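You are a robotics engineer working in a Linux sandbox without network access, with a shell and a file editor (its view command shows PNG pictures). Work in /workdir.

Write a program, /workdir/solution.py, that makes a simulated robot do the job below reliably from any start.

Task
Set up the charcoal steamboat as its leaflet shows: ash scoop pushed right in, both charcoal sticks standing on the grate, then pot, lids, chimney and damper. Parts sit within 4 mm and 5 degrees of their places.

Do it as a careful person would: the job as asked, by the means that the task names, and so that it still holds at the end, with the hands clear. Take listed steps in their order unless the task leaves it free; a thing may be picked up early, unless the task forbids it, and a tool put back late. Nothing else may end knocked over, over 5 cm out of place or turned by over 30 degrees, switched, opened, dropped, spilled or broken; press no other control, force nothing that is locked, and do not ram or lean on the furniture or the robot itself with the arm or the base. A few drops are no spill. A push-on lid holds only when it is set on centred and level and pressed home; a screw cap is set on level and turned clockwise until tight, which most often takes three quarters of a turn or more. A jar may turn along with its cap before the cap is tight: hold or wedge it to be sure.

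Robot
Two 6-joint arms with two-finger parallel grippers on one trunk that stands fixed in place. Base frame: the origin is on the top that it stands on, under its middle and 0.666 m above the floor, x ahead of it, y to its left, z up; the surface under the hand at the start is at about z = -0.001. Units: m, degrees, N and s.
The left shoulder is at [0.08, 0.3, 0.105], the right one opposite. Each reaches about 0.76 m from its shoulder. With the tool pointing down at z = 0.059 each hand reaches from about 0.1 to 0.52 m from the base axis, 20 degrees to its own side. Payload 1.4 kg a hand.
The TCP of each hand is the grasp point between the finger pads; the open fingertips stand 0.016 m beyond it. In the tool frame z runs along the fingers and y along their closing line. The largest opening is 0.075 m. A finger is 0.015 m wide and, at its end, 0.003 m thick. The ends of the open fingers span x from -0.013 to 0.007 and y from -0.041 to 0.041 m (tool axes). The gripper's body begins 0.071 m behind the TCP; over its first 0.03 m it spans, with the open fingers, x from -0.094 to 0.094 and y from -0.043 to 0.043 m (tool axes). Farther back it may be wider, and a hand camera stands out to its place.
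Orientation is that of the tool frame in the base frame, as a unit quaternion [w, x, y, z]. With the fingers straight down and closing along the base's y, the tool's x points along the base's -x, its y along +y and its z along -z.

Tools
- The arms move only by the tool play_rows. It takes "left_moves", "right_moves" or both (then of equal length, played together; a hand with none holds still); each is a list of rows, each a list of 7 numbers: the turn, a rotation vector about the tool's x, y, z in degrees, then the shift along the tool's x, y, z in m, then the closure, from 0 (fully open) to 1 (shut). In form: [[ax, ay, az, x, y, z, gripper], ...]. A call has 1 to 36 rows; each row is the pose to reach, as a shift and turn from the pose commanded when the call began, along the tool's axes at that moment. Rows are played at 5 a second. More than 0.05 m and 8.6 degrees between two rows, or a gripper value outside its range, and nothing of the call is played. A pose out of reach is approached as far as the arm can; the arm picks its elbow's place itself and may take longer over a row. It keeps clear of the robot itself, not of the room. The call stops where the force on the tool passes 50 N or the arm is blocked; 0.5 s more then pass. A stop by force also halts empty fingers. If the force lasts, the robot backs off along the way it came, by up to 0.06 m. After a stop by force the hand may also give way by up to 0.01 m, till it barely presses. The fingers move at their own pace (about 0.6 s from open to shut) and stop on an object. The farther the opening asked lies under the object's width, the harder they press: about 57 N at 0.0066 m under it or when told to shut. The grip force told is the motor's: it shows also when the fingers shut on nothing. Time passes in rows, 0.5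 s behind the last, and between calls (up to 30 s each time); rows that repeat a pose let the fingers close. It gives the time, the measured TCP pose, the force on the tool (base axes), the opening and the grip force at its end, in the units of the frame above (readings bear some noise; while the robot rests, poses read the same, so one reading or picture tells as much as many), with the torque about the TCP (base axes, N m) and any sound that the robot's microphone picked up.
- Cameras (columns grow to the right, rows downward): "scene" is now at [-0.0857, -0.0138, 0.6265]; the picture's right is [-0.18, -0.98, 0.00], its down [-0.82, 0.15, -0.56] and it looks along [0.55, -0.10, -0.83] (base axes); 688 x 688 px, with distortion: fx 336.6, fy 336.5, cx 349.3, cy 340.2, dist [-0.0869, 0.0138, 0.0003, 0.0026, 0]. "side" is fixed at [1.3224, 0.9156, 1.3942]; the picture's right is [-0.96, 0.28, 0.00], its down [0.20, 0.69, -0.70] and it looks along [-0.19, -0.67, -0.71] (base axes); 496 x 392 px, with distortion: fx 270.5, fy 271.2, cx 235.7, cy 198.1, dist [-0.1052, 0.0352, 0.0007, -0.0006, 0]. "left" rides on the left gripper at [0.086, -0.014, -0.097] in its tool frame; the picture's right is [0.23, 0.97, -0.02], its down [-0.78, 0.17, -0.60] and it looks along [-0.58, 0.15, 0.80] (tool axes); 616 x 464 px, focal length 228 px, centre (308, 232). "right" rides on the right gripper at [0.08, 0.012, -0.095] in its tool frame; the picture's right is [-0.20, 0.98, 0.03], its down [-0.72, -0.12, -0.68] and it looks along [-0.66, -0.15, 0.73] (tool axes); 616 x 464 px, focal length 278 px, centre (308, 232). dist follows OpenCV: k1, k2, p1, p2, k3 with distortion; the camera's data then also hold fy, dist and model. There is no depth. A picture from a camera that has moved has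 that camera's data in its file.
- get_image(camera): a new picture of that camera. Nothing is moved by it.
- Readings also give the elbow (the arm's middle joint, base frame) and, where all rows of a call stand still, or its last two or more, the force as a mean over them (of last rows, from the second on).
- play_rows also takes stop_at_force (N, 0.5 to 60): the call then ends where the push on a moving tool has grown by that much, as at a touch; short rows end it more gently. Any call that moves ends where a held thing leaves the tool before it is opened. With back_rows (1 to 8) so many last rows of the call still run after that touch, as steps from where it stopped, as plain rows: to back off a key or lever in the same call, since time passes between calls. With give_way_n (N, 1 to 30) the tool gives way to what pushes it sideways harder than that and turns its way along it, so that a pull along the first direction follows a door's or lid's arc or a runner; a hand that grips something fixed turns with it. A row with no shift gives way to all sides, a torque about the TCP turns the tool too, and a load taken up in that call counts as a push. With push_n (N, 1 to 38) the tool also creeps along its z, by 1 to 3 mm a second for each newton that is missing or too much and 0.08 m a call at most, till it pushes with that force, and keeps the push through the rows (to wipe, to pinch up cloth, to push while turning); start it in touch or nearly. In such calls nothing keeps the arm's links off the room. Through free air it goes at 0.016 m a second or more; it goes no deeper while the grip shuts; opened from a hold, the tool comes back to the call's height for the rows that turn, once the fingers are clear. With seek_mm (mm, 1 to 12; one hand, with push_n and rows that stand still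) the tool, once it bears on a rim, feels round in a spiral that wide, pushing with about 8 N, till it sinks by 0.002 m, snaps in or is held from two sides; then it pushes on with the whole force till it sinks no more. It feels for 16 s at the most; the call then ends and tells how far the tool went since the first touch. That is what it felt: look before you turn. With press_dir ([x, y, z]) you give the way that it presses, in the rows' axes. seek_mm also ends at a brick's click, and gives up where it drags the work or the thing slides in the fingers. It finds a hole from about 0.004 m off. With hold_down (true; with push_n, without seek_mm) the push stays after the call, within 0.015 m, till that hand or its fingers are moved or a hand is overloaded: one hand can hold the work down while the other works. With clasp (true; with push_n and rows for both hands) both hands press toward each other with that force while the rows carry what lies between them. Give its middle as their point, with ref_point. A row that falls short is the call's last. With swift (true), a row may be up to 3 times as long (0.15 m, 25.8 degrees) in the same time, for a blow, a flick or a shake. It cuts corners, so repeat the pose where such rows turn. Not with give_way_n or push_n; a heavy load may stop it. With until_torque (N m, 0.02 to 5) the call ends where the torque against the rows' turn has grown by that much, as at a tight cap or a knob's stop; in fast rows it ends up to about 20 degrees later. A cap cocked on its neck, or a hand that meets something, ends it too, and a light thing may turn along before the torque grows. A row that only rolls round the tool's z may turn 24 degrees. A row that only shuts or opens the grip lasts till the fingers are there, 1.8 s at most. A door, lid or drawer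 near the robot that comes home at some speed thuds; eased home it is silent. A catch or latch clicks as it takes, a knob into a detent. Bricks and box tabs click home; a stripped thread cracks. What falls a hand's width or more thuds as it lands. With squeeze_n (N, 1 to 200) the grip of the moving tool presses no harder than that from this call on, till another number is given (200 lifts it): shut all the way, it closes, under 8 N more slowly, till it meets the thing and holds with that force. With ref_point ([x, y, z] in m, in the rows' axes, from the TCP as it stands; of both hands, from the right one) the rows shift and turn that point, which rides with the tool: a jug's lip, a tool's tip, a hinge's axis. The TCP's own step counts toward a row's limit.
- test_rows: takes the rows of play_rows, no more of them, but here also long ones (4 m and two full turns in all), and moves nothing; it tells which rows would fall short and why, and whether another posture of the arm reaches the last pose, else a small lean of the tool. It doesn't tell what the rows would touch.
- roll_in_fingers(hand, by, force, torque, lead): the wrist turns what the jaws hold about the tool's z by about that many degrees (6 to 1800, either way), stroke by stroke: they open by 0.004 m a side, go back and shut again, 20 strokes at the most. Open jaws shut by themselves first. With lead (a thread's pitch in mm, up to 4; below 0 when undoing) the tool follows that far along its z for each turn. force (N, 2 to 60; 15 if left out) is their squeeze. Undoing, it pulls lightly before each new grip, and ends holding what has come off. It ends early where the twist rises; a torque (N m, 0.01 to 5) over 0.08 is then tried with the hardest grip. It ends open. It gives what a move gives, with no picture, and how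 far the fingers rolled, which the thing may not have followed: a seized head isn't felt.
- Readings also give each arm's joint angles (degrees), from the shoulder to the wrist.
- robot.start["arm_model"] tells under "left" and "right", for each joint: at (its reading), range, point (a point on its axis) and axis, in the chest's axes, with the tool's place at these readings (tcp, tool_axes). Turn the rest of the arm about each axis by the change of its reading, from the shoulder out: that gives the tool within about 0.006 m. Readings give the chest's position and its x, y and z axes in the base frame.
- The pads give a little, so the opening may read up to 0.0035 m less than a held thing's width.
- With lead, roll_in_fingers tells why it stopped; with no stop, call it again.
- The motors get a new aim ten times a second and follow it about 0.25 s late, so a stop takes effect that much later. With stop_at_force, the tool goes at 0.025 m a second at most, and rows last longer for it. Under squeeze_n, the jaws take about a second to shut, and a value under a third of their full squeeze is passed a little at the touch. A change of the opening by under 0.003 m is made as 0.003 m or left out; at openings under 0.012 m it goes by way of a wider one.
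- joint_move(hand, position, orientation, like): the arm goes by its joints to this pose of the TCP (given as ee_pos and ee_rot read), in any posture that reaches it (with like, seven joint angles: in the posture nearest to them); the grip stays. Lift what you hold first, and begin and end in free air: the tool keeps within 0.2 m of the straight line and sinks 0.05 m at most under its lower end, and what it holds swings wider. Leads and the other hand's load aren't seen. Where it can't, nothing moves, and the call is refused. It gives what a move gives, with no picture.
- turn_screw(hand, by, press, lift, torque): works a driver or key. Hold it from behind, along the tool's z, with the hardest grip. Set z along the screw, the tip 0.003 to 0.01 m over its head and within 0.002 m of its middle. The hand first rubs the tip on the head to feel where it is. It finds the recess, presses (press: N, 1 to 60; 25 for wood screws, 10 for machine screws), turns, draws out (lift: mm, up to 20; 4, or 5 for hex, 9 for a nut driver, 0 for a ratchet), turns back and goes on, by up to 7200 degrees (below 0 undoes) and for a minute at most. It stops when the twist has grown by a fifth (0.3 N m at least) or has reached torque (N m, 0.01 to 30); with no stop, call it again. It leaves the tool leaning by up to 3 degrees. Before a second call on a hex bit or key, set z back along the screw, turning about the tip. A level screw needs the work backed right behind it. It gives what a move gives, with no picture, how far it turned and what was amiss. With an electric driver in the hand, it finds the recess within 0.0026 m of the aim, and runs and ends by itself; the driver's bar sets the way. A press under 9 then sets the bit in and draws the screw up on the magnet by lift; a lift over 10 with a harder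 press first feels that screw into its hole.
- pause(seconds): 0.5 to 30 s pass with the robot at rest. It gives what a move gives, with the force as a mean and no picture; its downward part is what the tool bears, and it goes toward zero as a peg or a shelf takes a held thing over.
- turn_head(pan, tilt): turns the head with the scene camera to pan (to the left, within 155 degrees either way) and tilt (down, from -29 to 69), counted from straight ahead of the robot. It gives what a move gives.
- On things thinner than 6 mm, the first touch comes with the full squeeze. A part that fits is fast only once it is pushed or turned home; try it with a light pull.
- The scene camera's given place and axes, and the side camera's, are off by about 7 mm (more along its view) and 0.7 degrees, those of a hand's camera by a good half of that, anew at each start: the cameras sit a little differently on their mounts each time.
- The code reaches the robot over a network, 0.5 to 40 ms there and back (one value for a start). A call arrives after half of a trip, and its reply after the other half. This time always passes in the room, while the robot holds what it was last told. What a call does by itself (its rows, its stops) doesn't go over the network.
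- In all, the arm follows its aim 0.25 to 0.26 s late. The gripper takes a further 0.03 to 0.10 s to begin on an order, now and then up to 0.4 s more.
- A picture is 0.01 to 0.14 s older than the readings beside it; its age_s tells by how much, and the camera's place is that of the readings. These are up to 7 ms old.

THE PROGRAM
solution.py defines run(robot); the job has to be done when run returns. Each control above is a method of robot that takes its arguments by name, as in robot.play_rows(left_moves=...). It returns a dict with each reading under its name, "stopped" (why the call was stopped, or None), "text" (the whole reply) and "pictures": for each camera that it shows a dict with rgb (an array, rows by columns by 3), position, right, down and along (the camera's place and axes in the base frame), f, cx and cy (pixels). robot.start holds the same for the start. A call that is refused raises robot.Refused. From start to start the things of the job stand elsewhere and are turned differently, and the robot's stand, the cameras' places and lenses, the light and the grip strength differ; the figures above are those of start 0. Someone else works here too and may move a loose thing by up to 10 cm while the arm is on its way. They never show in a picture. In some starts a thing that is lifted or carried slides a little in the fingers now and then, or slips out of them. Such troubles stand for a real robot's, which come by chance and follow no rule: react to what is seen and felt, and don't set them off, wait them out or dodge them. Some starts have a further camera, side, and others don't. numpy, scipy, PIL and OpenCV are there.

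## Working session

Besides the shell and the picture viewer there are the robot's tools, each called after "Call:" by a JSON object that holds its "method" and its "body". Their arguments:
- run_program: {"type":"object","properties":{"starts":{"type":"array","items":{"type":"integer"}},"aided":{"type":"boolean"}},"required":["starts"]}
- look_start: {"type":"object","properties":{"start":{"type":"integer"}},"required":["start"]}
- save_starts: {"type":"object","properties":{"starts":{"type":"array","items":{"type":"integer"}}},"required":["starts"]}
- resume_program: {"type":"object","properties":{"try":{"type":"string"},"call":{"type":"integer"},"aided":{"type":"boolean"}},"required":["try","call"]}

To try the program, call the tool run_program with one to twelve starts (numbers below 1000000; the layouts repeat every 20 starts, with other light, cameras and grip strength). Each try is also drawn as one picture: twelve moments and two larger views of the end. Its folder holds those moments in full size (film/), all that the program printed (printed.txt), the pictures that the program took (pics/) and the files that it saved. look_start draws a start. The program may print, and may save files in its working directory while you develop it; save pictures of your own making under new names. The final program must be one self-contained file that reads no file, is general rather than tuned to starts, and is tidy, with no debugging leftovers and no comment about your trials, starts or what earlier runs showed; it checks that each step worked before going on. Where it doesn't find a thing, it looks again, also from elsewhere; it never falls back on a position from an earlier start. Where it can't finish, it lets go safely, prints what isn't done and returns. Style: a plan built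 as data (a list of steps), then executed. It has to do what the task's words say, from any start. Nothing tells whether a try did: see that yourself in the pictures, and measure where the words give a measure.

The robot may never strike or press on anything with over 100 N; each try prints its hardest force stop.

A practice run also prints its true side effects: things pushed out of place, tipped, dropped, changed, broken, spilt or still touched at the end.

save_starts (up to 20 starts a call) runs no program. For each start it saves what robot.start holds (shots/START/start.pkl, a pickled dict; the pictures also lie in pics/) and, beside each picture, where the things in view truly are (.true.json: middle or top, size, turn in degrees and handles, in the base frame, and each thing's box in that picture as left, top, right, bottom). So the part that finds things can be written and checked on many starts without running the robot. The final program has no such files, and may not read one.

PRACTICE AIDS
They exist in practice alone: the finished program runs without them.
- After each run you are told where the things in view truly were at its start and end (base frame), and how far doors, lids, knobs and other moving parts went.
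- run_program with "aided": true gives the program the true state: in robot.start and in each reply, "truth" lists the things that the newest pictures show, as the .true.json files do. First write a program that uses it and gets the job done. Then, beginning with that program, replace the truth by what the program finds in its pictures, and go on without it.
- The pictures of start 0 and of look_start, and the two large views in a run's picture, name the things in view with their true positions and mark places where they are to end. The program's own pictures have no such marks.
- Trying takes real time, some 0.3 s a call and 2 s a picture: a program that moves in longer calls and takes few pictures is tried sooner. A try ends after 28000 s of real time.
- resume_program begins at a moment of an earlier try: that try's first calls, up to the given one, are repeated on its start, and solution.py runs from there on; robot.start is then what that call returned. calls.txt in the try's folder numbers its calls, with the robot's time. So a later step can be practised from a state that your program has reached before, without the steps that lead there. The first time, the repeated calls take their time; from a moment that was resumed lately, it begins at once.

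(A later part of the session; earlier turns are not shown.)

```bash
cd /workdir && cat src/d_arm.py src/e_vision.py
```

```text
# ---------------------------------------------------------------- the arms' build

SIDE = {"left": 1, "right": -1}
BASE = {hand: pose(p=(0.06, 0.3 * side, 0.105)) for hand, side in SIDE.items()}
LINKS = np.array([[0, 0, 0], [20, 0, 0], [0, 0, 264], [245, 0, 60], [0, 0, -74], [0, 0, 0]]) * MM
AXES = np.array([Z, Y, Y, Y, X, Z])
LIMITS = np.array([[-148, -88, -88, -178, -88, -118], [148, 118, 85, -2, 88, 118]]) * DEG
DOWN = np.diag([-1.0, 1, -1])
FLANGE = pose(DOWN, (-0.044, 0, -0.1662))
FULL_OPENING = 0.075
POSTS = np.array([(0, 0, 0.7, 0.035), (0, 0, 0.09, 0.055), (0.06, 0.3, 0.06, 0.042), (0.06, -0.3, 0.06, 0.042)])
FOOT_PLATE = np.array([0.05, 0.112])


def other(hand):
    return HANDS[1 - HANDS.index(hand)]


def mirrored(hand, q):
    """The left arm's joint pose, for either arm."""
    return q * np.array([SIDE[hand], 1, 1, 1, SIDE[hand], SIDE[hand]])


def chain(base, q):
    """Frames of the six joints and of the tool."""
    frames = [base]
    for axis, angle, link in zip(AXES, q, LINKS):
        frames.append(frames[-1] @ pose(turn(axis * angle), link))
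    return np.array(frames[1:] + [frames[-1] @ FLANGE])


def joints_for(base, tools):
    """Joint angles for one or many tool poses; they pass the limits where it is out of reach."""
    W = inverse(base) @ tools @ inverse(FLANGE)
    swing = np.arctan2(W[..., 1, 3], W[..., 0, 3])
    c, s = np.cos(swing)[..., None], np.sin(swing)[..., None]
    out, across, up = c * W[..., 0, :] + s * W[..., 1, :], c * W[..., 1, :] - s * W[..., 0, :], W[..., 2, :]
    pitch = np.arctan2(out[..., 2], up[..., 2])
    r = out[..., 3] - LINKS[1, 0] - LINKS[4, 2] * np.sin(pitch)
    z = up[..., 3] - LINKS[4, 2] * np.cos(pitch)
    a, b, d = norm(LINKS[2]), norm(LINKS[3]), np.hypot(r, z)
    shoulder = np.arctan2(r, z) - np.arccos(np.clip((a * a + d * d - b * b) / (2 * a * d), -1, 1))
    elbow = np.arcsin(np.clip((a * a + b * b - d * d) / (2 * a * b), -1, 1)) + heading(LINKS[3, ::2])
    elbow -= 20 * np.maximum(d - 0.98 * (a + b), 0)
    lean, roll = -np.arcsin(np.clip(across[..., 2], -1, 1)), np.arctan2(across[..., 0], across[..., 1])
    return np.stack([swing, shoulder, elbow, pitch - shoulder - elbow, lean, roll], -1)


def slack(q):
    """Least distance of any joint from its limit."""
    return np.minimum(q - LIMITS[0], LIMITS[1] - q).min(-1)


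def tool_axes(bearing, tilt):
    """Fingers closing level and pointing down, tipped toward the bearing by the tilt."""
    return turn(Z * bearing) @ turn(-Y * tilt) @ DOWN


def both_fingers(points, opening):
    """Points of one finger (y counted from its pad) on either side of the tool."""
    return [(points + Y * opening / 2) * [1, side, 1] for side in (1, -1)]


def beads(a, b, radius):
    """Spheres (x, y, z, radius) along a line given in mm."""
    count = int(norm(np.subtract(b, a)) / (1.4 * radius) + 1.99)
    return np.c_[np.linspace(a, b, count), np.full(count, radius)] * MM


FINGER_OUTLINE = np.array([(6.7, 25.2, -55.3), (6.9, 7.3, -13.1), (6.8, 2.5, 13.9), (5.8, 0, 14.4),
                           (-6.3, -0.6, 11.2), (-50.2, 2.2, -36.9)]) * MM
FINGER_WAIST = corners((6.9, -28.4), (1, 7.3), [-13.1]) * MM
FINGER_PIECES = [np.vstack([FINGER_WAIST, corners((6.5, -6.3), (-0.5, 2.5), [14]) * MM]),
                 np.vstack([FINGER_WAIST, corners((7, -70), (3.5, 25.5), (-55, -75)) * MM])]
PALM = corners((12, -60), (-62, 62), (-60, -110)) * MM
FINGER_BEADS = np.vstack([beads((6.8 - r, y + r, z), (far + r, y + r, z), r) for z, far, y, r in (
    (14, -8, 0, 1.7), (11, -11, 0, 1.8), (7, -15, 0, 2), (2, -19, 0.2, 2.3), (-4, -24, 0.5, 2.8),
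    (-11, -30, 0.8, 3.4), (-19, -37, 1, 4.6), (-29, -52, 1.5, 6.6), (-41, -78, 2, 9), (-57, -102, 2, 12))])
LINK_BEADS = {
    1: beads((0, 0, 70), (0, 0, 264), 45),
    2: np.vstack([beads((0, 0, 60), (245, 0, 60), 42)]),
    3: beads((0, 0, -30), (65, 0, -74), 34),
    6: np.vstack([beads((-44, 0, -105), (-44, 0, -170), 33), beads((-15, 0, -120), (55, 0, -115), 14)]
                 + [beads((-2, y, -76), (-85, y, -76), 15) for y in (-38, -13, 13, 38)])}


def hand_beads(hand, opening):
    fingers = np.c_[np.vstack(both_fingers(FINGER_BEADS[:, :3], opening)), np.tile(FINGER_BEADS[:, 3], 2)]
    camera = np.array([83, -16 * SIDE[hand], -106, 17]) * MM
    return np.vstack([fingers, LINK_BEADS[6], camera])


def moved_beads(poses, spheres):
    """The spheres at one or many poses."""
    moved = np.c_[spheres[:, :3], np.ones(len(spheres))] @ np.swapaxes(poses, -1, -2)
    moved[..., 3] = spheres[:, 3]
    return moved


def shoulder_gap(base, q, spheres):
    """For each joint pose, how near its row of spheres comes to that arm's shoulder and upper arm."""
    x, y, z = np.moveaxis(spheres[..., :3] - base[:3, 3], -1, 0)
    c, s = np.cos(q[..., None]), np.sin(q[..., None])
    out, across = x * c[..., 0, :] + y * s[..., 0, :] - LINKS[1, 0], y * c[..., 0, :] - x * s[..., 0, :]
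    along = np.clip(out * s[..., 1, :] + z * c[..., 1, :], 0, LINKS[2, 2])
    radial = np.hypot(out - along * s[..., 1, :], z - along * c[..., 1, :])
    return (np.hypot(np.maximum(radial - 0.034, 0), np.maximum(np.abs(across) - 0.035, 0)) - spheres[..., 3]).min(-1)


# ---------------------------------------------------------------- pictures

def ramp(value, zero, one):
    return np.clip((value - zero) / (one - zero), 0, 1)


def likeness(rgb):
    """How much each pixel looks like each material, from 0 to 1."""
    hue, saturation, value = cv2.split(cv2.cvtColor(rgb / np.float32(255), cv2.COLOR_RGB2HSV))
    hue, chroma = np.where(hue > 300, hue - 360, hue), saturation * value
    coloured = ramp(chroma, 0.03, 0.09) * ramp(saturation, 0.15, 0.3)

    def hues(a, b, c, d):
        return ramp(hue, a, b) * ramp(hue, d, c)

    return np.dstack([np.ones_like(hue),
                      coloured * hues(100, 120, 170, 185),
                      coloured * hues(28, 36, 85, 105),
                      coloured * hues(2, 9, 31, 40),
                      ramp(saturation, 0.1, 0.25) * hues(-20, -5, 40, 60) * ramp(value, 0.75, 0.5),
                      ramp(value, 0.6, 0.35) * ramp(chroma, 0.13, 0.06),
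                      ramp(saturation, 0.4, 0.2) * ramp(value, 0.1, 0.25)])


def pick_pixels(image, pixels):
    return cv2.remap(image, pixels.astype(np.float32), None, cv2.INTER_LINEAR, borderMode=cv2.BORDER_REPLICATE)


def grey_balance(images):
    """Gains that take the camera's colour cast out of the nearly grey pixels."""
    pixels = np.vstack([image[::8, ::8].reshape(-1, 3) for image in images])
    pixels, gains = pixels[(pixels.min(1) > 50) & (pixels.max(1) < 235)], np.ones(3)
    for spread in (0.25, 0.18, 0.12):
        tint = pixels * gains / (pixels * gains).mean(1, keepdims=True)
        gains /= np.median(tint[np.ptp(tint, axis=1) < spread], axis=0)
    return gains.astype(np.float32)


class View:
    """A hand camera's picture, with the stance of both arms when it was taken."""

    def __init__(self, hand, picture, stances, gains):
        self.hand, self.stances, self.camera = hand, stances, None
        self.image = cv2.GaussianBlur(np.float32(picture["rgb"]), (0, 0), 0.6) * gains
        self.f, self.centre = picture["f"], np.array([picture["cx"], picture["cy"]]) - 0.5
        self.free = np.zeros(self.image.shape[:2], np.uint8)

    def local(self, points):
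        return (points - self.camera[:3, 3]) @ self.camera[:3, :3]

    def project(self, points):
        p = self.local(points)
        return p[..., :2] / np.maximum(p[..., 2:], 5 * MM) * self.f + self.centre

    def rays(self, pixels):
        return unit(np.c_[(pixels - self.centre) / self.f, np.ones(len(pixels))] @ self.camera[:3, :3].T)

    def normals(self, points, tangents):
        return unit(self.project(points + unit(tangents) * 1e-4) - self.project(points))[:, ::-1] * [1, -1]

    def shows(self, points):
        u, v = np.clip(self.project(points), 0, np.array(self.free.shape[::-1]) - 1).astype(int).T
        return (self.free[v, u] > 0) & (self.local(points)[:, 2] > 0.025)

    def blank(self, mask, points):
        if self.local(points)[:, 2].max() > 0.02:
            cv2.fillConvexPoly(mask, cv2.convexHull(self.project(points).astype(np.int32)), 0)

    def find_edges(self, pixels, normals, inner, outer, reach):
        """Along each normal: the offset of the best edge between the two materials, and how good it is."""
        half = 2 * int(np.ceil(reach.max())) + 6
        offsets, rows = np.arange(-half, half + 1) / 2, np.arange(len(pixels))
        line = pixels[:, None] + normals[:, None] * offsets[:, None]
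        aside = normals[:, None, ::-1] * [1.5, -1.5]
        strips = [pick_pixels(self.image, line + k * aside) for k in (-1, 0, 1)]
        colours = sum(strips) / 3
        brightness = colours.mean(2) + 10
        contrast = norm(np.roll(colours, -1, 1) - np.roll(colours, 1, 1))
        like = likeness(colours)
        like_inner, like_outer = like[rows, :, inner], like[rows, :, outer]
        inside = np.maximum(np.roll(like_inner, 3, 1), np.roll(like_inner, 5, 1))
        outside = np.roll(np.where(outer[:, None] == ANY, 1 - 0.8 * like_inner, like_outer), -4, 1)
        brighter = ramp(np.roll(brightness, -4, 1) / np.roll(brightness, 4, 1), 1.05, 1.35)
        outside = np.maximum(outside, brighter * ((inner == BLACK) & (outer == ANY))[:, None])
        straight = contrast ** 2 / (contrast ** 2 + norm(strips[0] - strips[2]) ** 2 + 1e-3)
        good = (0.15 + 0.85 * inside) * (0.15 + 0.85 * outside) * straight * contrast / (contrast + 0.1 * brightness)
        good *= (contrast >= np.roll(contrast, 1, 1)) & (contrast > np.roll(contrast, -1, 1)) & (contrast > 3)
        good *= np.abs(offsets) <= reach[:, None]
        k = np.clip((good * np.exp(-0.5 * (offsets / reach[:, None]) ** 2)).argmax(1), 1, 2 * half - 1)
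        a, b, c = (contrast[rows, k + i] for i in (-1, 0, 1))
        return offsets[k] + np.clip((a - c) / (4 * (a - 2 * b + c) - 1e-6), -0.25, 0.25), good[rows, k]

    def edge_quality(self, line, reach):
        if not len(line.pixels):
            return np.zeros(0)
        gaps, good = self.find_edges(line.pixels, line.normals, line.inner, line.outer, np.full(len(line.pixels), reach))
        return good * np.exp(-0.5 * (gaps / reach) ** 2)


def edge_field(image, faint):
    """For each pixel a complex number: its angle is twice the edge normal's, its size up to 1 for a clear edge."""
    dx, dy = (cv2.Sobel(np.log(image + 15), -1, *order) for order in ((1, 0), (0, 1)))
    xx, yy, xy = (product @ np.ones(3, np.float32) for product in (dx * dx, dy * dy, dx * dy))
    return (xx - yy + 2j * xy) / (xx + yy + faint)


class GroundPlan:
    """Several views laid over each other on level planes, as if seen from above."""
    CELL = 2 * MM
    cells = np.dstack(np.meshgrid(np.arange(-0.06, 0.72, CELL), np.arange(-0.6, 0.6, CELL), 0.0))

    def __init__(self, views, masks):
        self.views, self.masks = views, masks
        self.edges = functools.cache(lambda level: self.merged(level * 2 * MM, lambda image: edge_field(image, 0.6)))

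    def merged(self, z, feature):
        total, weights = None, np.full(self.cells.shape[:2], 0.1, np.float32)
        for view, mask in zip(self.views, self.masks):
            pixels = view.project(self.cells + Z * z)
            weight = cv2.erode(pick_pixels(mask, pixels), None)
            x, y, width, height = cv2.boundingRect(weight)
            box = np.s_[y:y + max(height, 3), x:x + max(width, 3)]
            weight = weight[box] * np.float32(ramp(norm(self.cells[box] - view.camera[:3, 3]), 0.7, 0.25))
            seen = feature(pick_pixels(view.image, pixels[box])).reshape(weight.shape + (-1,))
            total = np.zeros(weights.shape + seen.shape[2:], seen.dtype) if total is None else total
            total[box] += seen * weight[..., None]
            weights[box] += weight
        return total / weights[..., None]

    def colours(self, z):
        return self.merged(z, likeness)

    def agreement(self, chosen, points, tangents):
        """For each chosen cell (flat index): how well edges at these offsets from it are borne out."""
        score = np.zeros(len(chosen), np.float32)
        for (x, y, z), tangent in zip(np.round(points / self.CELL).astype(int), tangents):
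            met = self.edges(z).take(chosen + x + y * self.cells.shape[1], mode="clip")
            score -= (met * np.complex64(np.exp(-2j * heading(tangent)))).real
        return score / len(points)


def mount_from_fingers(views, mount):
    """Shifts the camera's place on the hand until the open fingers' outline lies on the pictures' edges."""
    edges = sum(edge_field(view.image, 1.5) for view in views)
    edges = np.dstack([edges.real, edges.imag])
    view = views[0]
    view.camera = mount
    ends = np.vstack([np.stack([line[:-1], line[1:]], 1)
                      for line in both_fingers(FINGER_OUTLINE, view.stances[view.hand].opening)])
    rows = along_lines(ends, np.zeros((len(ends), 3)), BLACK, 2.5 * MM)
    nx, ny = view.normals(rows[:, :3], rows[:, 3:6]).T
    best = np.zeros(3)
    for span, step, blur in ((12, 1.0, 2.0), (1.5, 0.25, 0.7)):
        shifts = best + corners(*[np.arange(-span, span + 0.01, step) * MM] * 3)
        met = pick_pixels(cv2.GaussianBlur(edges, (0, 0), blur), view.project(rows[:, :3] - shifts[:, None]))
        best = shifts[(met[..., 0] @ (nx * nx - ny * ny) + met[..., 1] @ (2 * nx * ny)).argmax()]
    return shifted(mount, best)
```

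```bash
cd /workdir && cat src/f_scene.py
```

```text
# ---------------------------------------------------------------- what is known about the scene

def spread(shift, tilt, yaw, rise=None):
    """Standard deviations of a pose, from mm and degrees."""
    return np.r_[np.array([shift, shift, shift if rise is None else rise]) * MM, np.array([tilt, tilt, yaw]) * DEG]


class Belief:
    """Gaussian belief over all unknowns. `x` is tried out against the evidence, then kept or dropped."""

    def __init__(self):
        self.x, self.mean, self.cov, self.info = np.zeros(0), np.zeros(0), np.zeros((0, 0)), None

    def add(self, sigma):
        block = len(self.x) + np.arange(len(sigma))
        self.x, self.mean, self.cov = (np.pad(a, (0, len(sigma))) for a in (self.x, self.mean, self.cov))
        self.fade(block, 0, sigma)
        return block

    def fade(self, block, kept, sigma):
        """Keeps only a share of what is known about a block, and adds new doubt."""
        self.x[block] *= kept
        self.mean[block] *= kept
        self.cov[block] *= kept
        self.cov[:, block] *= kept
        self.cov[block, block] += np.square(sigma)

    def weigh(self, J, gaps, weights, reach):
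        """Robust least squares of gaps = J @ change, together with what was known before."""
        prior, change = np.linalg.inv(self.cov), np.zeros(len(self.x))
        for share in (1, 0.7, 0.5, 0.4, 0.35, 0.35):
            weighted = J.T * (weights / (1 + ((gaps - J @ change) / (0.5 + share * reach)) ** 2) ** 2)
            self.info = prior + weighted @ J
            change = np.linalg.solve(self.info, weighted @ gaps + prior @ (self.mean - self.x))
        self.x += change

    def drop(self, first):
        """Forgets the unknowns from this one on."""
        self.x, self.mean, self.cov = self.x[:first], self.mean[:first], self.cov[:first, :first]

    def keep(self):
        cov = np.linalg.inv(self.info)
        self.mean, self.cov = self.x.copy(), (cov + cov.T) / 2


Stance = collections.namedtuple("Stance", "joints opening play")
Outline = collections.namedtuple("Outline", "points pixels normals inner outer")
JOINT_PLAY = np.full(6, 0.17 * DEG)


class ArmModel:
    """Where an arm and its camera truly are for given readings: the base, the joints' zeros and
    the camera's mount are off by unknown amounts, and the joints have some play."""

    def __init__(self, belief, hand, mount):
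        self.belief, self.hand, self.mount, self.gains = belief, hand, mount, np.ones(3, np.float32)
        self.base_error = belief.add(spread(9, 0.8, 0.5))
        self.zeros = belief.add(np.array([0.4, 0.8, 1.3, 3, 2.5, 2.5]) * DEG)
        self.mount_error = belief.add(spread(0.8, 0.35, 0.35))
        self.play = belief.add(JOINT_PLAY)

    @property
    def base(self):
        return shifted(BASE[self.hand], -7 * MM * Z) @ nudge(self.belief.x[self.base_error])

    def offsets(self, play):
        return self.belief.x[self.zeros] + self.belief.x[play]

    def frames(self, stance):
        return chain(self.base, stance.joints + self.offsets(stance.play))

    def joints(self, tools):
        """The readings at which the tool truly has these poses."""
        return joints_for(self.base, tools) - self.offsets(self.play)

    def screws(self, stance):
        frames, S = self.frames(stance), np.zeros((6, len(self.belief.x)))
        S[:, self.base_error] = screws(self.base)
        S[:, self.zeros] = S[:, stance.play] = np.array([screws(T)[:, 3:] @ a for T, a in zip(frames, AXES)]).T
        return S


class Body:
    """A part and what is believed about its pose: in the world, or in the tool frame of the hand
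    that holds it. The world's z counts from the top of the board."""

    def __init__(self, belief, name, shape, size):
        self.belief, self.name, self.shape, self.size = belief, name, shape, size
        self.block, self.known, self.holder = belief.add(np.ones(6)), False, None
        self.pivot = self.anchor = np.eye(4)

    @property
    def scale(self):
        return 1 + self.belief.x[self.size]

    @property
    def pose(self):
        return self.pivot @ nudge(self.belief.x[self.block]) @ self.anchor

    @property
    def middle(self):
        return apply(self.pose, self.shape.middle * self.scale)

    @property
    def spheres(self):
        points = self.shape.sparse * self.scale
        return np.c_[points, np.full(len(points), 2 * MM)]

    def assume(self, T, sigma, holder=None):
        self.pivot = np.eye(4) if holder else pose(p=apply(T, self.shape.middle * self.scale))
        self.anchor, self.known, self.holder = inverse(self.pivot) @ T, True, holder
        self.belief.fade(self.block, 0, sigma)

    def points(self, T):
        return apply(T, self.shape.points * self.scale)

    def local(self, T, points):
        return (points - T[:3, 3]) @ T[:3, :3] / self.scale

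    def distance(self, T, points):
        return self.shape.distance(self.local(T, points)) * self.scale.min()

    def flips(self):
        """Poses in its own frame that leave the part as it is, end for end."""
        return [np.eye(4), pose(turn(X * np.pi), 2 * self.shape.middle * self.scale)][:1 + self.shape.reversible]

    def alike(self, T):
        """Poses that can't be told from T."""
        yaws = np.arange(0, 2 * np.pi - DEG, self.shape.period or 30 * DEG)
        return [T @ flat_pose(0 * Z, yaw) @ flip for flip in self.flips() for yaw in yaws]

    def lying(self, rest):
        """The rest pose at true size, with its middle over the origin and its underside at z = 0."""
        middle = apply(rest, self.shape.middle * self.scale)
        return shifted(rest, -np.r_[middle[:2], self.points(rest)[:, 2].min()])

    def level_edges(self, T):
        """Points and tangents of the level edges that show from above."""
        eye = self.local(T, T[:3, 3] + 2 * Z)
        rows = np.vstack([solid.edges(eye, self.shape.radius / 6) for solid in self.shape.solids])
        rows = rows[self.shape.cast(eye, unit(rows[:, :3] - eye))[0] > norm(rows[:, :3] - eye) - MM]
        points, tangents = apply(T, rows[:, :3] * self.scale), unit(rows[:, 3:6]) @ T[:3, :3].T
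        level = np.abs(tangents[:, 2]) < 0.3
        return points[level], tangents[level]


PARTS = {"stand": STAND, "pot": POT, "first lid": LID, "second lid": LID, "grate": GRATE, "scoop": SCOOP,
         "chimney": CHIMNEY, "damper": DAMPER, "first stick": STICK, "second stick": STICK}


class Scene:
    """Fits the parts' shapes, the arms' errors and the common sizes to the edges in the pictures."""

    def __init__(self, mounts):
        belief = self.belief = Belief()
        self.arms = {hand: ArmModel(belief, hand, mounts[hand]) for hand in HANDS}
        size = belief.add([0.06, 0.12])[[0, 0, 1]]
        self.parts = {name: Body(belief, name, shape, size) for name, shape in PARTS.items()}
        self.board = Body(belief, "board", BOARD, belief.add([0.1, 0.1, 0.1]))

    @property
    def bodies(self):
        return [body for body in (self.board, *self.parts.values()) if body.known]

    @property
    def table_height(self):
        return BOARD.low[2] * self.board.scale[2]

    def held(self, hand):
        return next((body for body in self.bodies if body.holder == hand), None)

    def beyond_board(self, points):
        """How far points lie outside the board, along its length and its depth."""
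        return (np.abs(self.board.local(self.board.pose, points)) - BOARD.high)[..., :2] * self.board.scale[:2]

    def pose_in(self, view, body):
        return self.arms[body.holder].frames(view.stances[body.holder])[6] @ body.pose if body.holder else body.pose

    def aim(self, view):
        """Sets the view's camera and blanks out the robot. Gives the camera's screws."""
        arm, stance = self.arms[view.hand], view.stances[view.hand]
        tool, S = arm.frames(stance)[6], arm.screws(stance)
        S[:, arm.mount_error] = screws(tool)
        view.camera = tool @ nudge(self.belief.x[arm.mount_error]) @ arm.mount
        view.free[1:-1, 1:-1] = 1
        for hand, stance in view.stances.items():
            frames = self.arms[hand].frames(stance)
            for piece in [PALM] + [p for piece in FINGER_PIECES for p in both_fingers(piece, stance.opening)]:
                view.blank(view.free, apply(frames[6], piece))
            for link in LINK_BEADS if hand != view.hand else (1,):
                spheres = moved_beads(frames[link], LINK_BEADS[link])
                depths = view.local(spheres[:, :3])[:, 2]
                for centre, depth, radius in zip(view.project(spheres[:, :3]), depths, spheres[:, 3]):
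                    if depth > 0.06:
                        cv2.circle(view.free, centre.astype(int).tolist(), int(view.f * radius / depth), 0, -1)
        view.free = cv2.erode(view.free, np.ones((7, 7), np.uint8))
        return S

    def cast(self, view, rays):
        depth, material = np.full(len(rays), np.inf), np.full(len(rays), ANY)
        for body in self.bodies:
            T = self.pose_in(view, body)
            t, met = body.shape.cast(body.local(T, view.camera[:3, 3]), rays @ T[:3, :3] / body.scale)
            depth, material = np.minimum(t, depth), np.where(t < depth, met, material)
        return depth, material

    def outline(self, view, body, solids=None):
        """Points on the edges of a body that the view should show, about five pixels apart."""
        T, eye = self.pose_in(view, body), view.camera[:3, 3]
        local_eye = body.local(T, eye)
        step = (2 + 30 * min(body.shape.radius, 0.25)) * max(norm(local_eye - body.shape.middle), 0.1) / view.f
        rows = np.vstack([solid.edges(local_eye, step) for solid in solids or body.shape.solids])
        rows = rows[view.shows(apply(T, rows[:, :3] * body.scale))]
        points = apply(T, rows[:, :3] * body.scale)
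        pixels, normals = view.project(points), view.normals(points, rows[:, 3:6] * body.scale @ T[:3, :3].T)
        outward = view.project(points + unit(rows[:, 6:9]) @ T[:3, :3].T * 1e-4) - pixels
        normals[(outward * normals).sum(1) < 0] *= -1
        depth, material = self.cast(view, view.rays(np.vstack([pixels, pixels + 2 * normals])))
        shown = depth[:len(rows)] > norm(points - eye) - 1.5 * MM
        return Outline(*(a[shown] for a in (points, pixels, normals, rows[:, 9].astype(int), material[len(rows):])))

    def evidence(self, view, body, camera_screws, reach):
        """For each outline point: how the unknowns move it, its gap to the picture's edge, its weight, its reach."""
        line, T = self.outline(view, body), self.pose_in(view, body)
        if len(line.points) < 4:
            return None
        p = view.local(line.points)
        pull = np.c_[line.normals, -(line.normals * p[:, :2]).sum(1) / p[:, 2]] * view.f / p[:, 2:]
        pull = pull @ view.camera[:3, :3].T
        S = -camera_screws + (self.arms[body.holder].screws(view.stances[body.holder]) if body.holder else 0)
        S[:, body.block] = screws(T @ inverse(body.pose) @ shifted(body.pivot, self.belief.x[body.block[:3]]))
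        J = np.c_[pull, np.cross(line.points, pull)] @ S
        for k, column in zip(body.size, (pull @ T[:3, :3] * body.local(T, line.points)).T):
            J[:, k] += column
        reach = np.minimum(reach, 2 + 3 * np.sqrt((J @ self.belief.cov * J).sum(1)))
        gaps, good = view.find_edges(line.pixels, line.normals, line.inner, line.outer, reach)
        faint = (line.inner == line.outer) | (line.inner == ANY)
        good = good * np.where(faint, np.where(reach < 4.5, 0.4, 0.04), 1)
        variance = 0.4 ** 2 + (0.3 * MM * view.f / p[:, 2]) ** 2 + (0.05 * reach) ** 2
        return J, gaps, good / variance / max(1, good.sum() / 20), reach

    def fit(self, views, bodies, reaches, fresh=True):
        """Moves the belief until the outlines meet the edges. Cameras move along only in fresh views."""
        for reach in reaches:
            found = [(np.zeros((0, len(self.belief.x))), [], [], [])]
            for view in views:
                S = self.aim(view) if fresh else np.zeros((6, len(self.belief.x)))
                found += filter(None, (self.evidence(view, body, S, reach) for body in bodies))
            self.belief.weigh(*map(np.concatenate, zip(*found)))
        for view in views if fresh else ():
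            self.aim(view)

    def support(self, views, body):
        """The share of the body's outline that lies on fitting edges, and the number of points shown."""
        met = [np.zeros(0)]
        for view in views:
            line = self.outline(view, body)
            met.append(ramp(view.edge_quality(line, 1.5), 0.04, 0.25)[(line.inner != line.outer) & (line.inner != ANY)])
        met = np.concatenate(met)
        return met.sum() / (len(met) + 4), len(met)

    def track(self, views):
        """Takes in what fresh views show of the known bodies."""
        for body in self.bodies[1:]:
            self.belief.fade(body.block, 1, spread(0.5, 0.7, 0.7) if body.holder else spread(0.2, 0.03, 0.2, 0.05))
        for view in views:
            self.aim(view)
        shown = [body for body in self.bodies
                 if any(view.shows(body.points(self.pose_in(view, body))).any() for view in views)]
        self.fit(views, shown, (10, 6, 4, 2.5, 2))
        self.belief.keep()

    def best_turn(self, views, body):
        """The body's pose, turned about its axis to where its handles or marks fit best."""
        T, marks = body.pose, [solid for solid in body.shape.solids if not isinstance(solid, Lathe)]

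        def score(turned):
            body.anchor = inverse(body.pivot @ nudge(self.belief.x[body.block])) @ turned
            met = np.concatenate([view.edge_quality(self.outline(view, body, marks), 3) for view in views])
            return met.sum() / (len(met) + 10)

        return max((T @ flat_pose(0 * Z, yaw) for yaw in np.arange(0, body.shape.period, 4 * DEG)), key=score)

    def guesses(self, plan, body, on_board):
        """Poses in which the body's level edges lie best along those in the plan, where its colour shows."""
        shape, found = body.shape, []
        beyond = self.beyond_board(plan.cells).max(2)
        off_posts = norm(plan.cells[..., None, :2] - POSTS[:, :2]).min(2) > 0.06
        ground, allowed = (0, beyond < 0.01) if on_board else (self.table_height, (beyond > 0) & (beyond < 0.2) & off_posts)
        for rest, period in shape.rests:
            rest = body.lying(rest)
            spot = apply(rest, shape.spot * body.scale)
            rest = shifted(rest, np.r_[-spot[:2], ground])
            chosen = np.flatnonzero(allowed & (plan.colours(ground + spot[2])[..., shape.colour] > 0.35))
            points, tangents = body.level_edges(rest)
            best, yaws = np.zeros(allowed.size, np.float32), np.zeros(allowed.size)
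            for yaw in np.arange(0, period + 1e-3, max(3 * DEG, 3.5 * MM / shape.radius)):
                score = plan.agreement(chosen, points @ turn(Z * yaw).T, tangents @ turn(Z * yaw).T)
                better = score > best[chosen]
                best[chosen[better]], yaws[chosen[better]] = score[better], yaw
            peaks = (best == cv2.dilate(best.reshape(allowed.shape), np.ones((7, 7))).ravel()) & (best > 0.03)
            found += sorted(((best[i], flat_pose(plan.cells.reshape(-1, 3)[i], yaws[i]) @ rest)
                             for i in np.flatnonzero(peaks)), key=lambda guess: guess[0])[-3:]
        found.sort(key=lambda guess: -guess[0])
        return [T for score, T in found if score > 0.6 * found[0][0]]

    def best_views(self, views, body, count):
        def worth(view):
            T = self.pose_in(view, body)
            return view.shows(body.points(T)).mean() / norm(view.local(T[:3, 3]))

        return sorted(views, key=worth)[-count:]

    def try_poses(self, views, body, poses, sigma, reaches, holder=None):
        """Fits the body from each pose. Gives the best support and the pose that has it."""
        results, before = [(0, None)], self.belief.x.copy()
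        for T in poses:
            body.assume(T, sigma, holder)
            best = self.best_views(views, body, 5)
            self.fit(best, [body], reaches, fresh=False)
            results.append((self.support(best, body)[0] - 0.04 * (len(results) > 1), body.pose))
            self.belief.x = before.copy()
        body.known = False
        return max(results, key=lambda result: result[0])

    def plan(self, views):
        """The views without what is already known in them."""
        masks = [view.free.copy() for view in views]
        for (view, mask), body in itertools.product(zip(views, masks), self.parts.values()):
            if body.known:
                view.blank(mask, body.points(self.pose_in(view, body)))
        return GroundPlan(views, masks)

    def find(self, views, body):
        """Searches the board, then the table round it, for a loose part."""
        body.known, body.holder, level = False, None, spread(4, 0.1, 8, 0.5)
        plan, needed, best = self.plan(views), 0.5, None
        for on_board in (True, False):
            if needed < 0.72:
                share, T = self.try_poses(views, body, self.guesses(plan, body, on_board), level, (4, 3, 2))
                needed, best = (share, T) if share > needed else (needed, best)
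        if best is not None:
            body.assume(best, level)
            if body.shape in (POT, STAND):
                body.assume(self.best_turn(self.best_views(views, body, 4), body), level)
        return body.known

    def survey(self, views):
        """Calibrates both arms and finds what the first round of views shows."""
        for hand, arm in self.arms.items():
            own = [view for view in views if view.hand == hand]
            arm.gains = grey_balance([view.image for view in own])
            for view in own:
                view.image *= arm.gains
            arm.mount = mount_from_fingers(own, arm.mount)
        for view in views:
            self.aim(view)
        plan = self.plan(views)
        green = cv2.morphologyEx(np.uint8(plan.colours(0)[..., GREEN] > 0.4), cv2.MORPH_OPEN, np.ones((11, 11)))
        centre, sides, angle = cv2.minAreaRect(np.float32(plan.cells[green > 0, :2]))
        yaw = wrap((angle + 90 * (sides[0] > sides[1])) * DEG, np.pi) - np.pi / 2
        self.board.assume(flat_pose((*centre, 0), yaw), spread(40, 0.05, 8, 0.05))
        self.belief.x[self.board.size[:2]] = np.sort(sides)[::-1] / (2 * BOARD.high[:2]) - 1
        stand = self.parts["stand"]
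        for body in (stand, self.parts["pot"]):
            blob = cv2.blur(plan.colours(0.03)[..., body.shape.colour], (70, 70))
            blob *= self.beyond_board(plan.cells).max(2) < 0
            body.assume(pose(p=plan.cells.reshape(-1, 3)[blob.argmax()]), spread(40, 0.1, 0.1, 0.2))
        self.fit(views, self.bodies, (40, 28, 18, 10, 6, 3))
        stand.assume(flat_pose(stand.pose[:3, 3] * [1, 1, 0], yaw_of(self.board.pose)), spread(20, 0.1, 0.7, 0.2))
        for body in list(self.parts.values())[1:]:
            self.find(views, body)
        self.fit(views, self.bodies, (4, 3, 2))
        self.belief.keep()
```

```bash
cd /workdir && cat src/g_plan.py src/h_robot.py
```

```text
# ---------------------------------------------------------------- planning

class Trouble(Exception):
    """Something didn't go as planned."""


Move = collections.namedtuple("Move", "cost body hand grip width goal way")
PAD = pose(p=(0.7 * MM, 0, -8 * MM))
TILTS = np.array([-30, -25, -20, -10, 0, 10, 20, 30, 40, 45, 50, 60, 65, 70]) * DEG
FINGER_ROOM = 12 * MM
HOVER = 0.04 * Z
LOWERING = np.array([HOVER, 5 * MM * Z, -MM * Z])


def resample(waypoints, step):
    """Joint poses along the waypoints, with no more than the step between them."""
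    parts = [np.linspace(a, b, int(norm(b - a) / step) + 2)[1:] for a, b in zip(waypoints, waypoints[1:])]
    return np.vstack([waypoints[0], *parts])


def least_gap(spheres, others):
    """For each row of spheres, how near it comes to the others."""
    flat = spheres.reshape(-1, 4)
    distances, nearest = KDTree(others[:, :3]).query(flat[:, :3], 4)
    return ((distances - others[nearest, 3]).min(1) - flat[:, 3]).reshape(spheres.shape[:-1]).min(-1)


class Grips:
    """Ways to hold a part: for each the hand, its pose in the part's frame, the width, a cost and the hand's spheres."""

    def __init__(self, body, rows):
        self.body = body
        self.hands, self.poses, self.widths, self.costs = map(np.array, zip(*rows))
        self.spheres = np.array([moved_beads(grip, self.bulk(hand, width)) for hand, grip, width, _ in rows])

    @staticmethod
    @functools.cache
    def bulk(hand, width):
        spheres = hand_beads(hand, width + FINGER_ROOM)
        spheres[:, 3] += 0.03 * np.maximum(norm(spheres[:, [0, 2]]) - 0.015, 0)
        return spheres

    @classmethod
    def every(cls, body):
        rows = []
        for hand, hold, tilt, flip in itertools.product(HANDS, body.shape.holds, TILTS, body.flips()):
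            width = hold.width * MM * body.scale[0]
            bulk = cls.bulk(hand, width)
            for bearing in hold.bearings:
                grip = flip @ pose(tool_axes(bearing * DEG, tilt), np.array(hold.centre) * MM * body.scale) @ PAD
                gaps = body.distance(inverse(grip), bulk[:, :3]) - bulk[:, 3]
                tight = ramp(gaps[norm(bulk[:, [0, 2]]) > 0.035].min(), 8 * MM, 0)
                if gaps.min() > 0.5 * MM:
                    rows.append((hand, grip, width, hold.cost + (tilt - 5 * DEG) ** 2 + 2 * tight))
        return cls(body, rows)


class Planner:
    """Chooses grips, resting places, viewpoints and routes that are in reach and clear of things."""

    def __init__(self, scene):
        self.scene = scene
        self.grips, self.postures = functools.cache(Grips.every), functools.cache(self.postures)

    def clearance(self, spheres, skip=None):
        """For each row of spheres: its gaps to the ground, to things, and to where unknown things may stand,
        which is beside and behind the board."""
        scene, board = self.scene, self.scene.board
        p, r = spheres[..., :3].reshape(-1, 3), spheres[..., 3].ravel()
        (x, y, z), beyond = (board.local(board.pose, p) * board.scale).T, scene.beyond_board(p)
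        about_robot = p[:, :2] - np.mean([arm.base - BASE[hand] for hand, arm in scene.arms.items()], 0)[:2, 3]
        off_plates = (np.abs(about_robot[:, None] - POSTS[2:, :2]) - FOOT_PLATE).max(2).min(1)
        outside = beyond.max(1)
        ground = z - scene.table_height * (np.minimum(outside, off_plates) > r)
        leaflet = np.max([0.008 + 0.3 * z - np.where(y > 0, beyond[:, 1], -1), np.abs(x) - 0.25, z - 0.32], axis=0)
        posts = np.maximum(norm(about_robot[:, None] - POSTS[:, :2]) - POSTS[:, 3], z[:, None] - POSTS[:, 2]).min(1)
        things = np.min([leaflet, posts] + [body.distance(body.pose, p) for body in scene.parts.values()
                                            if body.known and body is not skip and not body.holder], axis=0)
        unknown = np.minimum(np.maximum(0.01 - outside, z - 0.12), np.maximum(0.07 - outside, z - 0.3))
        between_arms = np.minimum(0.42 - np.abs(p[:, 1]), np.maximum(beyond[:, 1] * (y < 0), 0.2 - p[:, 0]))
        gaps = ground, things, np.where(between_arms > 0, np.maximum(unknown, between_arms + r), unknown)
        return [(gap - r).reshape(spheres.shape[:-1]).min(-1) for gap in gaps]

    def strain(self, grips, T, way, rough=False):
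        """For each grip, the cost of holding the part at T and at the way's offsets from it."""
        places = np.array([shifted(T, offset) for offset in np.unique([0 * Z, way[0] * Z, *way[:2]], axis=0)])
        costs = np.full(len(grips.costs), np.inf)
        level = (np.abs(grips.poses[:, :3, 1] @ T[2, :3]) < 0.35) & (grips.poses[:, :3, 2] @ T[2, :3] < -0.3)
        for hand, arm in self.scene.arms.items():
            chosen = np.flatnonzero(level & (grips.hands == hand))
            q = arm.joints(places[:, None] @ grips.poses[chosen])
            lowest = (grips.spheres[chosen] @ np.r_[T[2, :3], -1]).min(1) + T[2, 3]
            possible = (slack(q).min(0) > 3 * DEG) & (lowest > self.scene.table_height)
            chosen, q = chosen[possible], q[:, possible]
            costs[chosen] = 2 * ramp(slack(q).min(0), 14 * DEG, 0) ** 2 + 3 * ramp(SIDE[hand] * T[1, 3], 0, -0.3) ** 2
            if len(chosen) and not rough:
                spheres = moved_beads(places, grips.spheres[chosen].reshape(-1, 4)).reshape(q.shape[:2] + (-1, 4))
                ground, things, unknown = (gap.min(0) for gap in self.clearance(spheres, grips.body))
                far_shoulder = norm(spheres[..., :2] - BASE[other(hand)][:2, 3]) - spheres[..., 3] - 0.09
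                robot = np.minimum(shoulder_gap(arm.base, q, spheres), far_shoulder.min(2)).min(0)
                costs[chosen] += (3 * ramp(things, 0.015, 0) ** 2 + 3 * ramp(unknown, 0.01, -0.1)
                                  + 6 * ramp(robot, 0.015, -0.005) ** 2 + 2 * ramp(ground, 3 * MM, -MM))
                costs[chosen[(ground < -MM) | (things < MM) | (robot < -5 * MM)]] = np.inf
        return costs

    def free_places(self, body, now):
        """Poses on the board, well clear of other things, in which the part lies the same way up as now."""
        board, places = self.scene.board, []
        rests = [T for rest, _ in body.shape.rests for T in body.alike(rest)]
        rest = body.lying(max(rests, key=lambda T: T[2, :3] @ now[2, :3]))
        turned = np.array([flat_pose(0 * Z, yaw * DEG) @ rest for yaw in range(0, 360, 30)])
        for spot in corners(np.linspace(-0.9, 0.9, 19), np.linspace(-0.8, 0.8, 9), [0]):
            poses = shifted(turned, apply(board.pose, spot * BOARD.high * board.scale) * [1, 1, 0])
            spheres = moved_beads(poses, body.spheres)
            on_board = self.scene.beyond_board(spheres[..., :3]).max((1, 2)) < 0.2 * body.shape.radius - 0.02
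            places += list(poses[on_board & (self.clearance(spheres, body)[1] > 0.015)])
        return places

    def move(self, body, seat, way, stopovers=()):
        """The best move to the seat, or else to a place from which a fresh grip gets there."""
        grips, goals = self.grips(body), body.alike(seat)
        pick = self.strain(grips, body.pose, [HOVER]) + grips.costs
        puts = np.array([self.strain(grips, goal, way) for goal in goals])

        def best(costs, goal, way, later=0.0):
            i = costs.argmin()
            return Move(costs[i] + later, body, str(grips.hands[i]), grips.poses[i], grips.widths[i], goal, way)

        def via(place, way, rough=False):
            there = self.strain(grips, place, way, rough)
            later = (there + grips.costs + puts.min(0)).min() + 2 + norm(place[:3, 3] - body.pose[:3, 3])
            return best(pick + there, place, way, later)

        moves = [best(pick + put, goal, way) for put, goal in zip(puts, goals)]
        if min(move.cost for move in moves) > pick.min() + puts.min() + 2.5:
            places = sorted(self.free_places(body, body.pose), key=lambda place: via(place, [HOVER], True).cost)
            moves += [via(place, LOWERING) for place in places[:10] + places[10:200:10]]
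            moves += [via(place, way) for place in stopovers]
        return min(moves, key=lambda move: move.cost)

    def costs_as_held(self, body, width, goals, way, rough=False):
        """What it costs to bring a held part to each of the goals, as it sits in the fingers now."""
        grips = Grips(body, [(body.holder, inverse(body.pose), width, 0)])
        return np.array([self.strain(grips, goal, way, rough)[0] for goal in goals])

    def load(self, hand):
        return [moved_beads(body.pose, body.spheres) for body in self.scene.bodies if body.holder == hand]

    def sweep(self, hand, path, opening, load=()):
        """At each joint pose: the spheres of the hand, its load (given in the tool frame) and the arm."""
        arm = self.scene.arms[hand]
        frames = np.array([arm.frames(Stance(q, opening, arm.play)) for q in path])
        return np.hstack([moved_beads(frames[:, 6], np.vstack([hand_beads(hand, opening), *load]))]
                         + [moved_beads(frames[:, link], LINK_BEADS[link]) for link in (3, 2, 1)])

    def own_gap(self, hand, path, spheres):
        return shoulder_gap(self.scene.arms[hand].base, path, spheres[:, :-len(LINK_BEADS[1]) - len(LINK_BEADS[2])])

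    def route(self, hand, start, end, opening, other_arm):
        """Joint poses from start to end that keep clear of everything."""
        arm, load = self.scene.arms[hand], self.load(hand)

        def survey(path):
            spheres = self.sweep(hand, path, opening, load)
            ground, things, unknown = self.clearance(spheres)
            shoulder, apart = self.own_gap(hand, path, spheres), least_gap(spheres, other_arm)
            return spheres[:, 0, :3], np.c_[ground, things, unknown + 0.02, shoulder + 0.008, apart - 0.01]

        tips, gaps_at_ends = survey(np.array([start, end]))

        def margins(path):
            places, gaps = survey(path)
            needed = (gaps_at_ends - 3 * MM + 0.15 * norm(places[:, None] - tips)[..., None]).min(1)
            return (gaps - np.minimum(needed, 0.025)).min(1)

        def detours(q):
            tool = arm.frames(Stance(q, opening, arm.play))[6]
            inward = unit((arm.base[:3, 3] - tool[:3, 3]) * [1, 1, 0])
            found = arm.joints(np.array([shifted(tool, up * Z + back * inward) for back in (-0.06, 0, 0.06, 0.14)
                                         for up in (0.025, 0.06, 0.1, 0.15, 0.22)]))
            return np.clip(found[found[:, 2] > -60 * DEG], LIMITS[0] + 4 * DEG, LIMITS[1] - 4 * DEG)

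        nodes = np.vstack([start, end, *map(detours, (start, end, (start + end) / 2)), self.postures(hand)[0][:40]])
        apart, at_nodes = norm(nodes[:, None] - nodes), margins(nodes)
        margin = functools.cache(lambda i, k: margins(resample(nodes[[i, k]], 4 * DEG)).min())
        for allowed in (0, 0.012):
            queue, left = [(0, 0, [0, 0])], set(np.flatnonzero(at_nodes > -allowed)) | {0, 1}
            while queue:
                _, length, path = heapq.heappop(queue)
                if path[-1] in left and margin(*path[-2:]) > -allowed:
                    if path[-1] == 1:
                        return nodes[path[1:]]
                    left.remove(path[-1])
                    for k in left:
                        longer = length + apart[path[-1], k] + 0.1
                        heapq.heappush(queue, (longer + apart[k, 1], longer, path + [k]))
        raise Trouble(f"the {hand} arm has no clear way")

    def postures(self, hand):
        """An even spread of joint poses with the hand in the air, and their tool poses."""
        low, high = np.array([[-115, -55, -25, -75, -55, -105], [50, 35, 45, -8, 55, 105]]) * DEG
        shares = np.outer(np.arange(8000), np.sqrt([2, 3, 5, 7, 11, 13])) % 1
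        arm, joints = self.scene.arms[hand], mirrored(hand, low + shares * (high - low))
        return joints, np.array([arm.frames(Stance(q, 0, arm.play))[6] for q in joints])

    def viewpoints(self, hand, point, distance, elevation, avoid, eyes):
        """Joint poses, best first, from which the camera sees the point from about this distance and elevation,
        across the lines of sight of the other eyes, with the arm clear of the spheres to avoid."""
        joints, tools = self.postures(hand)
        sight = point - (tools @ self.scene.arms[hand].mount)[:, :3, 3]
        x, y, z = np.einsum("ni,nij->jn", sight, tools[:, :3, :3])
        costs = (((np.arctan2(-x, z) - 24 * DEG) / (12 * DEG)) ** 2 + (np.arctan2(y, z) / (30 * DEG)) ** 4
                 + ((norm(sight) - distance) / 0.08) ** 2 + ((np.arcsin(-unit(sight)[:, 2]) - elevation) / (20 * DEG)) ** 2
                 + sum(2.5 * (unit(sight) @ unit(point - eye)) ** 6 for eye in eyes))
        for batch in np.split(np.argsort(costs)[:2000], 20):
            spheres = self.sweep(hand, joints[batch], FULL_OPENING)
            ground, things, unknown = self.clearance(spheres)
            room = np.min([ground, things, unknown + 0.03, least_gap(spheres, avoid) - 0.015,
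                           self.own_gap(hand, joints[batch], spheres)], axis=0)
            for i in np.argsort(costs[batch] + ramp(room, 0.06, 0.03)):
                if room[i] > 0.03:
                    self.last_cost = costs[batch[i]]  # DEV
                    yield joints[batch[i]]


# ---------------------------------------------------------------- moving and looking

SURVEY = np.array([[-29, -12, 6, -13, 5, 14], [-26, -6, -1, -6, -15, 76], [-3, -15, 19, -18, -38, 74],
                   [12, -38, 27, -8, -20, 101], [-42, -35, 22, -27, 5, -35], [-42, -7, 11, -11, 35, -83],
                   [-27, -34, 26, -9, 27, -108]]) * DEG
ROW_SHIFT, ROW_TURN, ROWS_PER_CALL = 0.035, 7 * DEG, 36


def tool_pose(reading, hand):
    return pose(Rotation.from_quat(np.roll(reading[hand + "_ee_rot"], -1)).as_matrix(), reading[hand + "_ee_pos"])


def camera_pose(picture):
    axes = np.transpose([picture[axis] for axis in ("right", "down", "along")])
    return pose(Rotation.from_matrix(axes).as_matrix(), picture["position"])


def twist_between(A, B):
    """Shift and turn from A to B, in A's axes."""
    D = inverse(A) @ B
    return np.r_[D[:3, 3], turn_vector(D[:3, :3])]


def timed(hand, waypoints, pace):
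    """Tool poses, one a row, that start gently, follow the joint waypoints and come to rest."""
    path = resample(waypoints, 1.5 * DEG)
    tools = [chain(BASE[hand], q)[6] for q in path]
    steps = np.array([twist_between(*pair) for pair in zip(tools, tools[1:])])
    steps = np.max([norm(steps[:, :3]) / ROW_SHIFT, norm(steps[:, 3:]) / ROW_TURN,
                    np.abs(np.diff(path, axis=0)).max(1) / ROW_TURN], axis=0)
    elapsed = np.r_[0, np.cumsum(steps + 1e-9)] / pace
    rows = np.arange(int(elapsed[-1]) + 3)
    speeds = np.minimum(np.minimum(rows + 1, rows[::-1] + 1), 3)
    times = np.r_[0, np.cumsum(speeds) / speeds.sum(), 1] * elapsed[-1]
    return [chain(BASE[hand], [np.interp(t, elapsed, joint) for joint in path.T])[6] for t in times]


class Rig:
    """The robot's arms and cameras, moved and read in the scene's terms."""

    def __init__(self, robot):
        self.robot, self.joints, self.opening, self.closure = robot, {}, {}, dict.fromkeys(HANDS, 0.0)
        self.read(robot.start)
        self.mounts = {hand: inverse(tool_pose(robot.start, hand)) @ camera_pose(self.picture(hand)) for hand in HANDS}
        self.scene = Scene(self.mounts)
        self.planner = Planner(self.scene)

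    def read(self, reading):
        for hand in HANDS:
            self.joints[hand] = joints_for(BASE[hand], tool_pose(reading, hand))
            self.opening[hand] = reading[hand + "_opening"]

    def picture(self, hand):
        return self.robot.get_image(camera=hand)["pictures"][hand]

    def stance(self, hand):
        return Stance(self.joints[hand], self.opening[hand], self.scene.arms[hand].play)

    def tool(self, hand):
        """Where the tool truly is."""
        return self.scene.arms[hand].frames(self.stance(hand))[6]

    def bulk(self, hand):
        return self.planner.sweep(hand, [self.joints[hand]], self.opening[hand], self.planner.load(hand))[0]

    def play(self, paths, pace=1.0, **options):
        """Moves each hand through its joint waypoints. Gives why it was stopped, if it was."""
        tools = {hand: timed(hand, [self.joints[hand], *path], pace) for hand, path in paths.items()}
        count, before = max(map(len, tools.values())), dict(self.joints)
        for first in range(0, count - 1, ROWS_PER_CALL):
            for hand, poses in tools.items():
                start, *rest = (poses + poses[-1:] * (count - len(poses)))[first:first + ROWS_PER_CALL + 1]
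                twists = [twist_between(start, T) for T in rest]
                options[hand + "_moves"] = [np.r_[t[3:] / DEG, t[:3], self.closure[hand]].tolist() for t in twists]
            reply = self.robot.play_rows(**options)
            self.read(reply)
            if reply["stopped"]:
                note("stopped", reply["stopped"])  # DEV
                break
        for hand in paths:
            kept = 0.98 * np.exp(-norm(self.joints[hand] - before[hand]) / (70 * DEG))
            self.scene.belief.fade(self.scene.arms[hand].play, kept, JOINT_PLAY * np.sqrt(1 - kept ** 2))
        return reply["stopped"]

    def set_fingers(self, hand, opening, **options):
        self.closure[hand] = float(np.clip(1 - opening / FULL_OPENING, 0, 1))
        rows = [[0, 0, 0, 0, 0, 0, self.closure[hand]]] * 3
        self.read(self.robot.play_rows(**{hand + "_moves": rows}, **options))

    def travel(self, hand, joints):
        """Goes to a joint pose by a clear route."""
        for _ in range(2):
            route = self.planner.route(hand, self.joints[hand], joints, self.opening[hand], self.bulk(other(hand)))
            stopped = self.play({hand: route[1:]}, 0.7 if self.scene.held(hand) else 1)
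            if stopped or norm(self.joints[hand] - joints) < 5 * DEG:
                return stopped
        return "short of its aim"

    def glide(self, hand, target, guard=None):
        """Moves the tool slowly and straight to a true pose; with a guard, until the push has grown by that much."""
        start = self.tool(hand)
        twist = twist_between(start, target)
        path = self.scene.arms[hand].joints(np.array([start @ nudge(twist * k / 8) for k in range(1, 9)]))
        stopped = self.play({hand: np.clip(path, *LIMITS)}, 0.25, **({"stop_at_force": guard} if guard else {}))
        note("  glide", hand, (target[:3, 3] - start[:3, 3]) / MM, "left", (target[:3, 3] - self.tool(hand)[:3, 3]) / MM, norm(twist_between(self.tool(hand), target)[3:]) / DEG)  # DEV
        return stopped

    def views(self, hands):
        pictures = {hand: self.picture(hand) for hand in hands}
        for hand, picture in pictures.items():
            self.joints[hand] = joints_for(BASE[hand], camera_pose(picture) @ inverse(self.mounts[hand]))
        return [View(hand, picture, {side: self.stance(side) for side in HANDS}, self.scene.arms[hand].gains)
                for hand, picture in pictures.items()]

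    def look(self, *hands):
        views = self.views(hands)
        snapshot(self.scene, views, 0)  # DEV
        self.scene.track(views)
        snapshot(self.scene, views, 1)  # DEV
        return views

    def face(self, hand, point, distance, elevation, eyes=(), avoid=()):
        """Brings an empty hand's camera to a good view of the point."""
        avoid = np.vstack([self.bulk(other(hand)), *avoid])
        for joints in itertools.islice(self.planner.viewpoints(hand, point, distance, elevation, avoid, eyes), 0, 30, 10):
            with contextlib.suppress(Trouble):
                if not self.travel(hand, joints):
                    return self.set_fingers(hand, FULL_OPENING) if self.closure[hand] else None
        raise Trouble(f"the {hand} hand can't get a view")

    def survey(self):
        """Looks all over the table with both hands."""
        belief, views = self.scene.belief, []
        raised = {hand: shifted(chain(BASE[hand], q)[6], (-0.05, 0, 0.07)) for hand, q in self.joints.items()}
        self.play({hand: [np.clip(joints_for(BASE[hand], T), LIMITS[0] + 3 * DEG, LIMITS[1] - 3 * DEG)]
                   for hand, T in raised.items()})
        lasting = len(belief.x)
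        for q in SURVEY:
            self.play({hand: [mirrored(hand, q)] for hand in HANDS})
            for view in self.views(HANDS):
                view.stances[view.hand] = view.stances[view.hand]._replace(play=belief.add(JOINT_PLAY))
                views.append(view)
        self.scene.survey(views)
        snapshot(self.scene, views, 1)  # DEV
        belief.drop(lasting)
```

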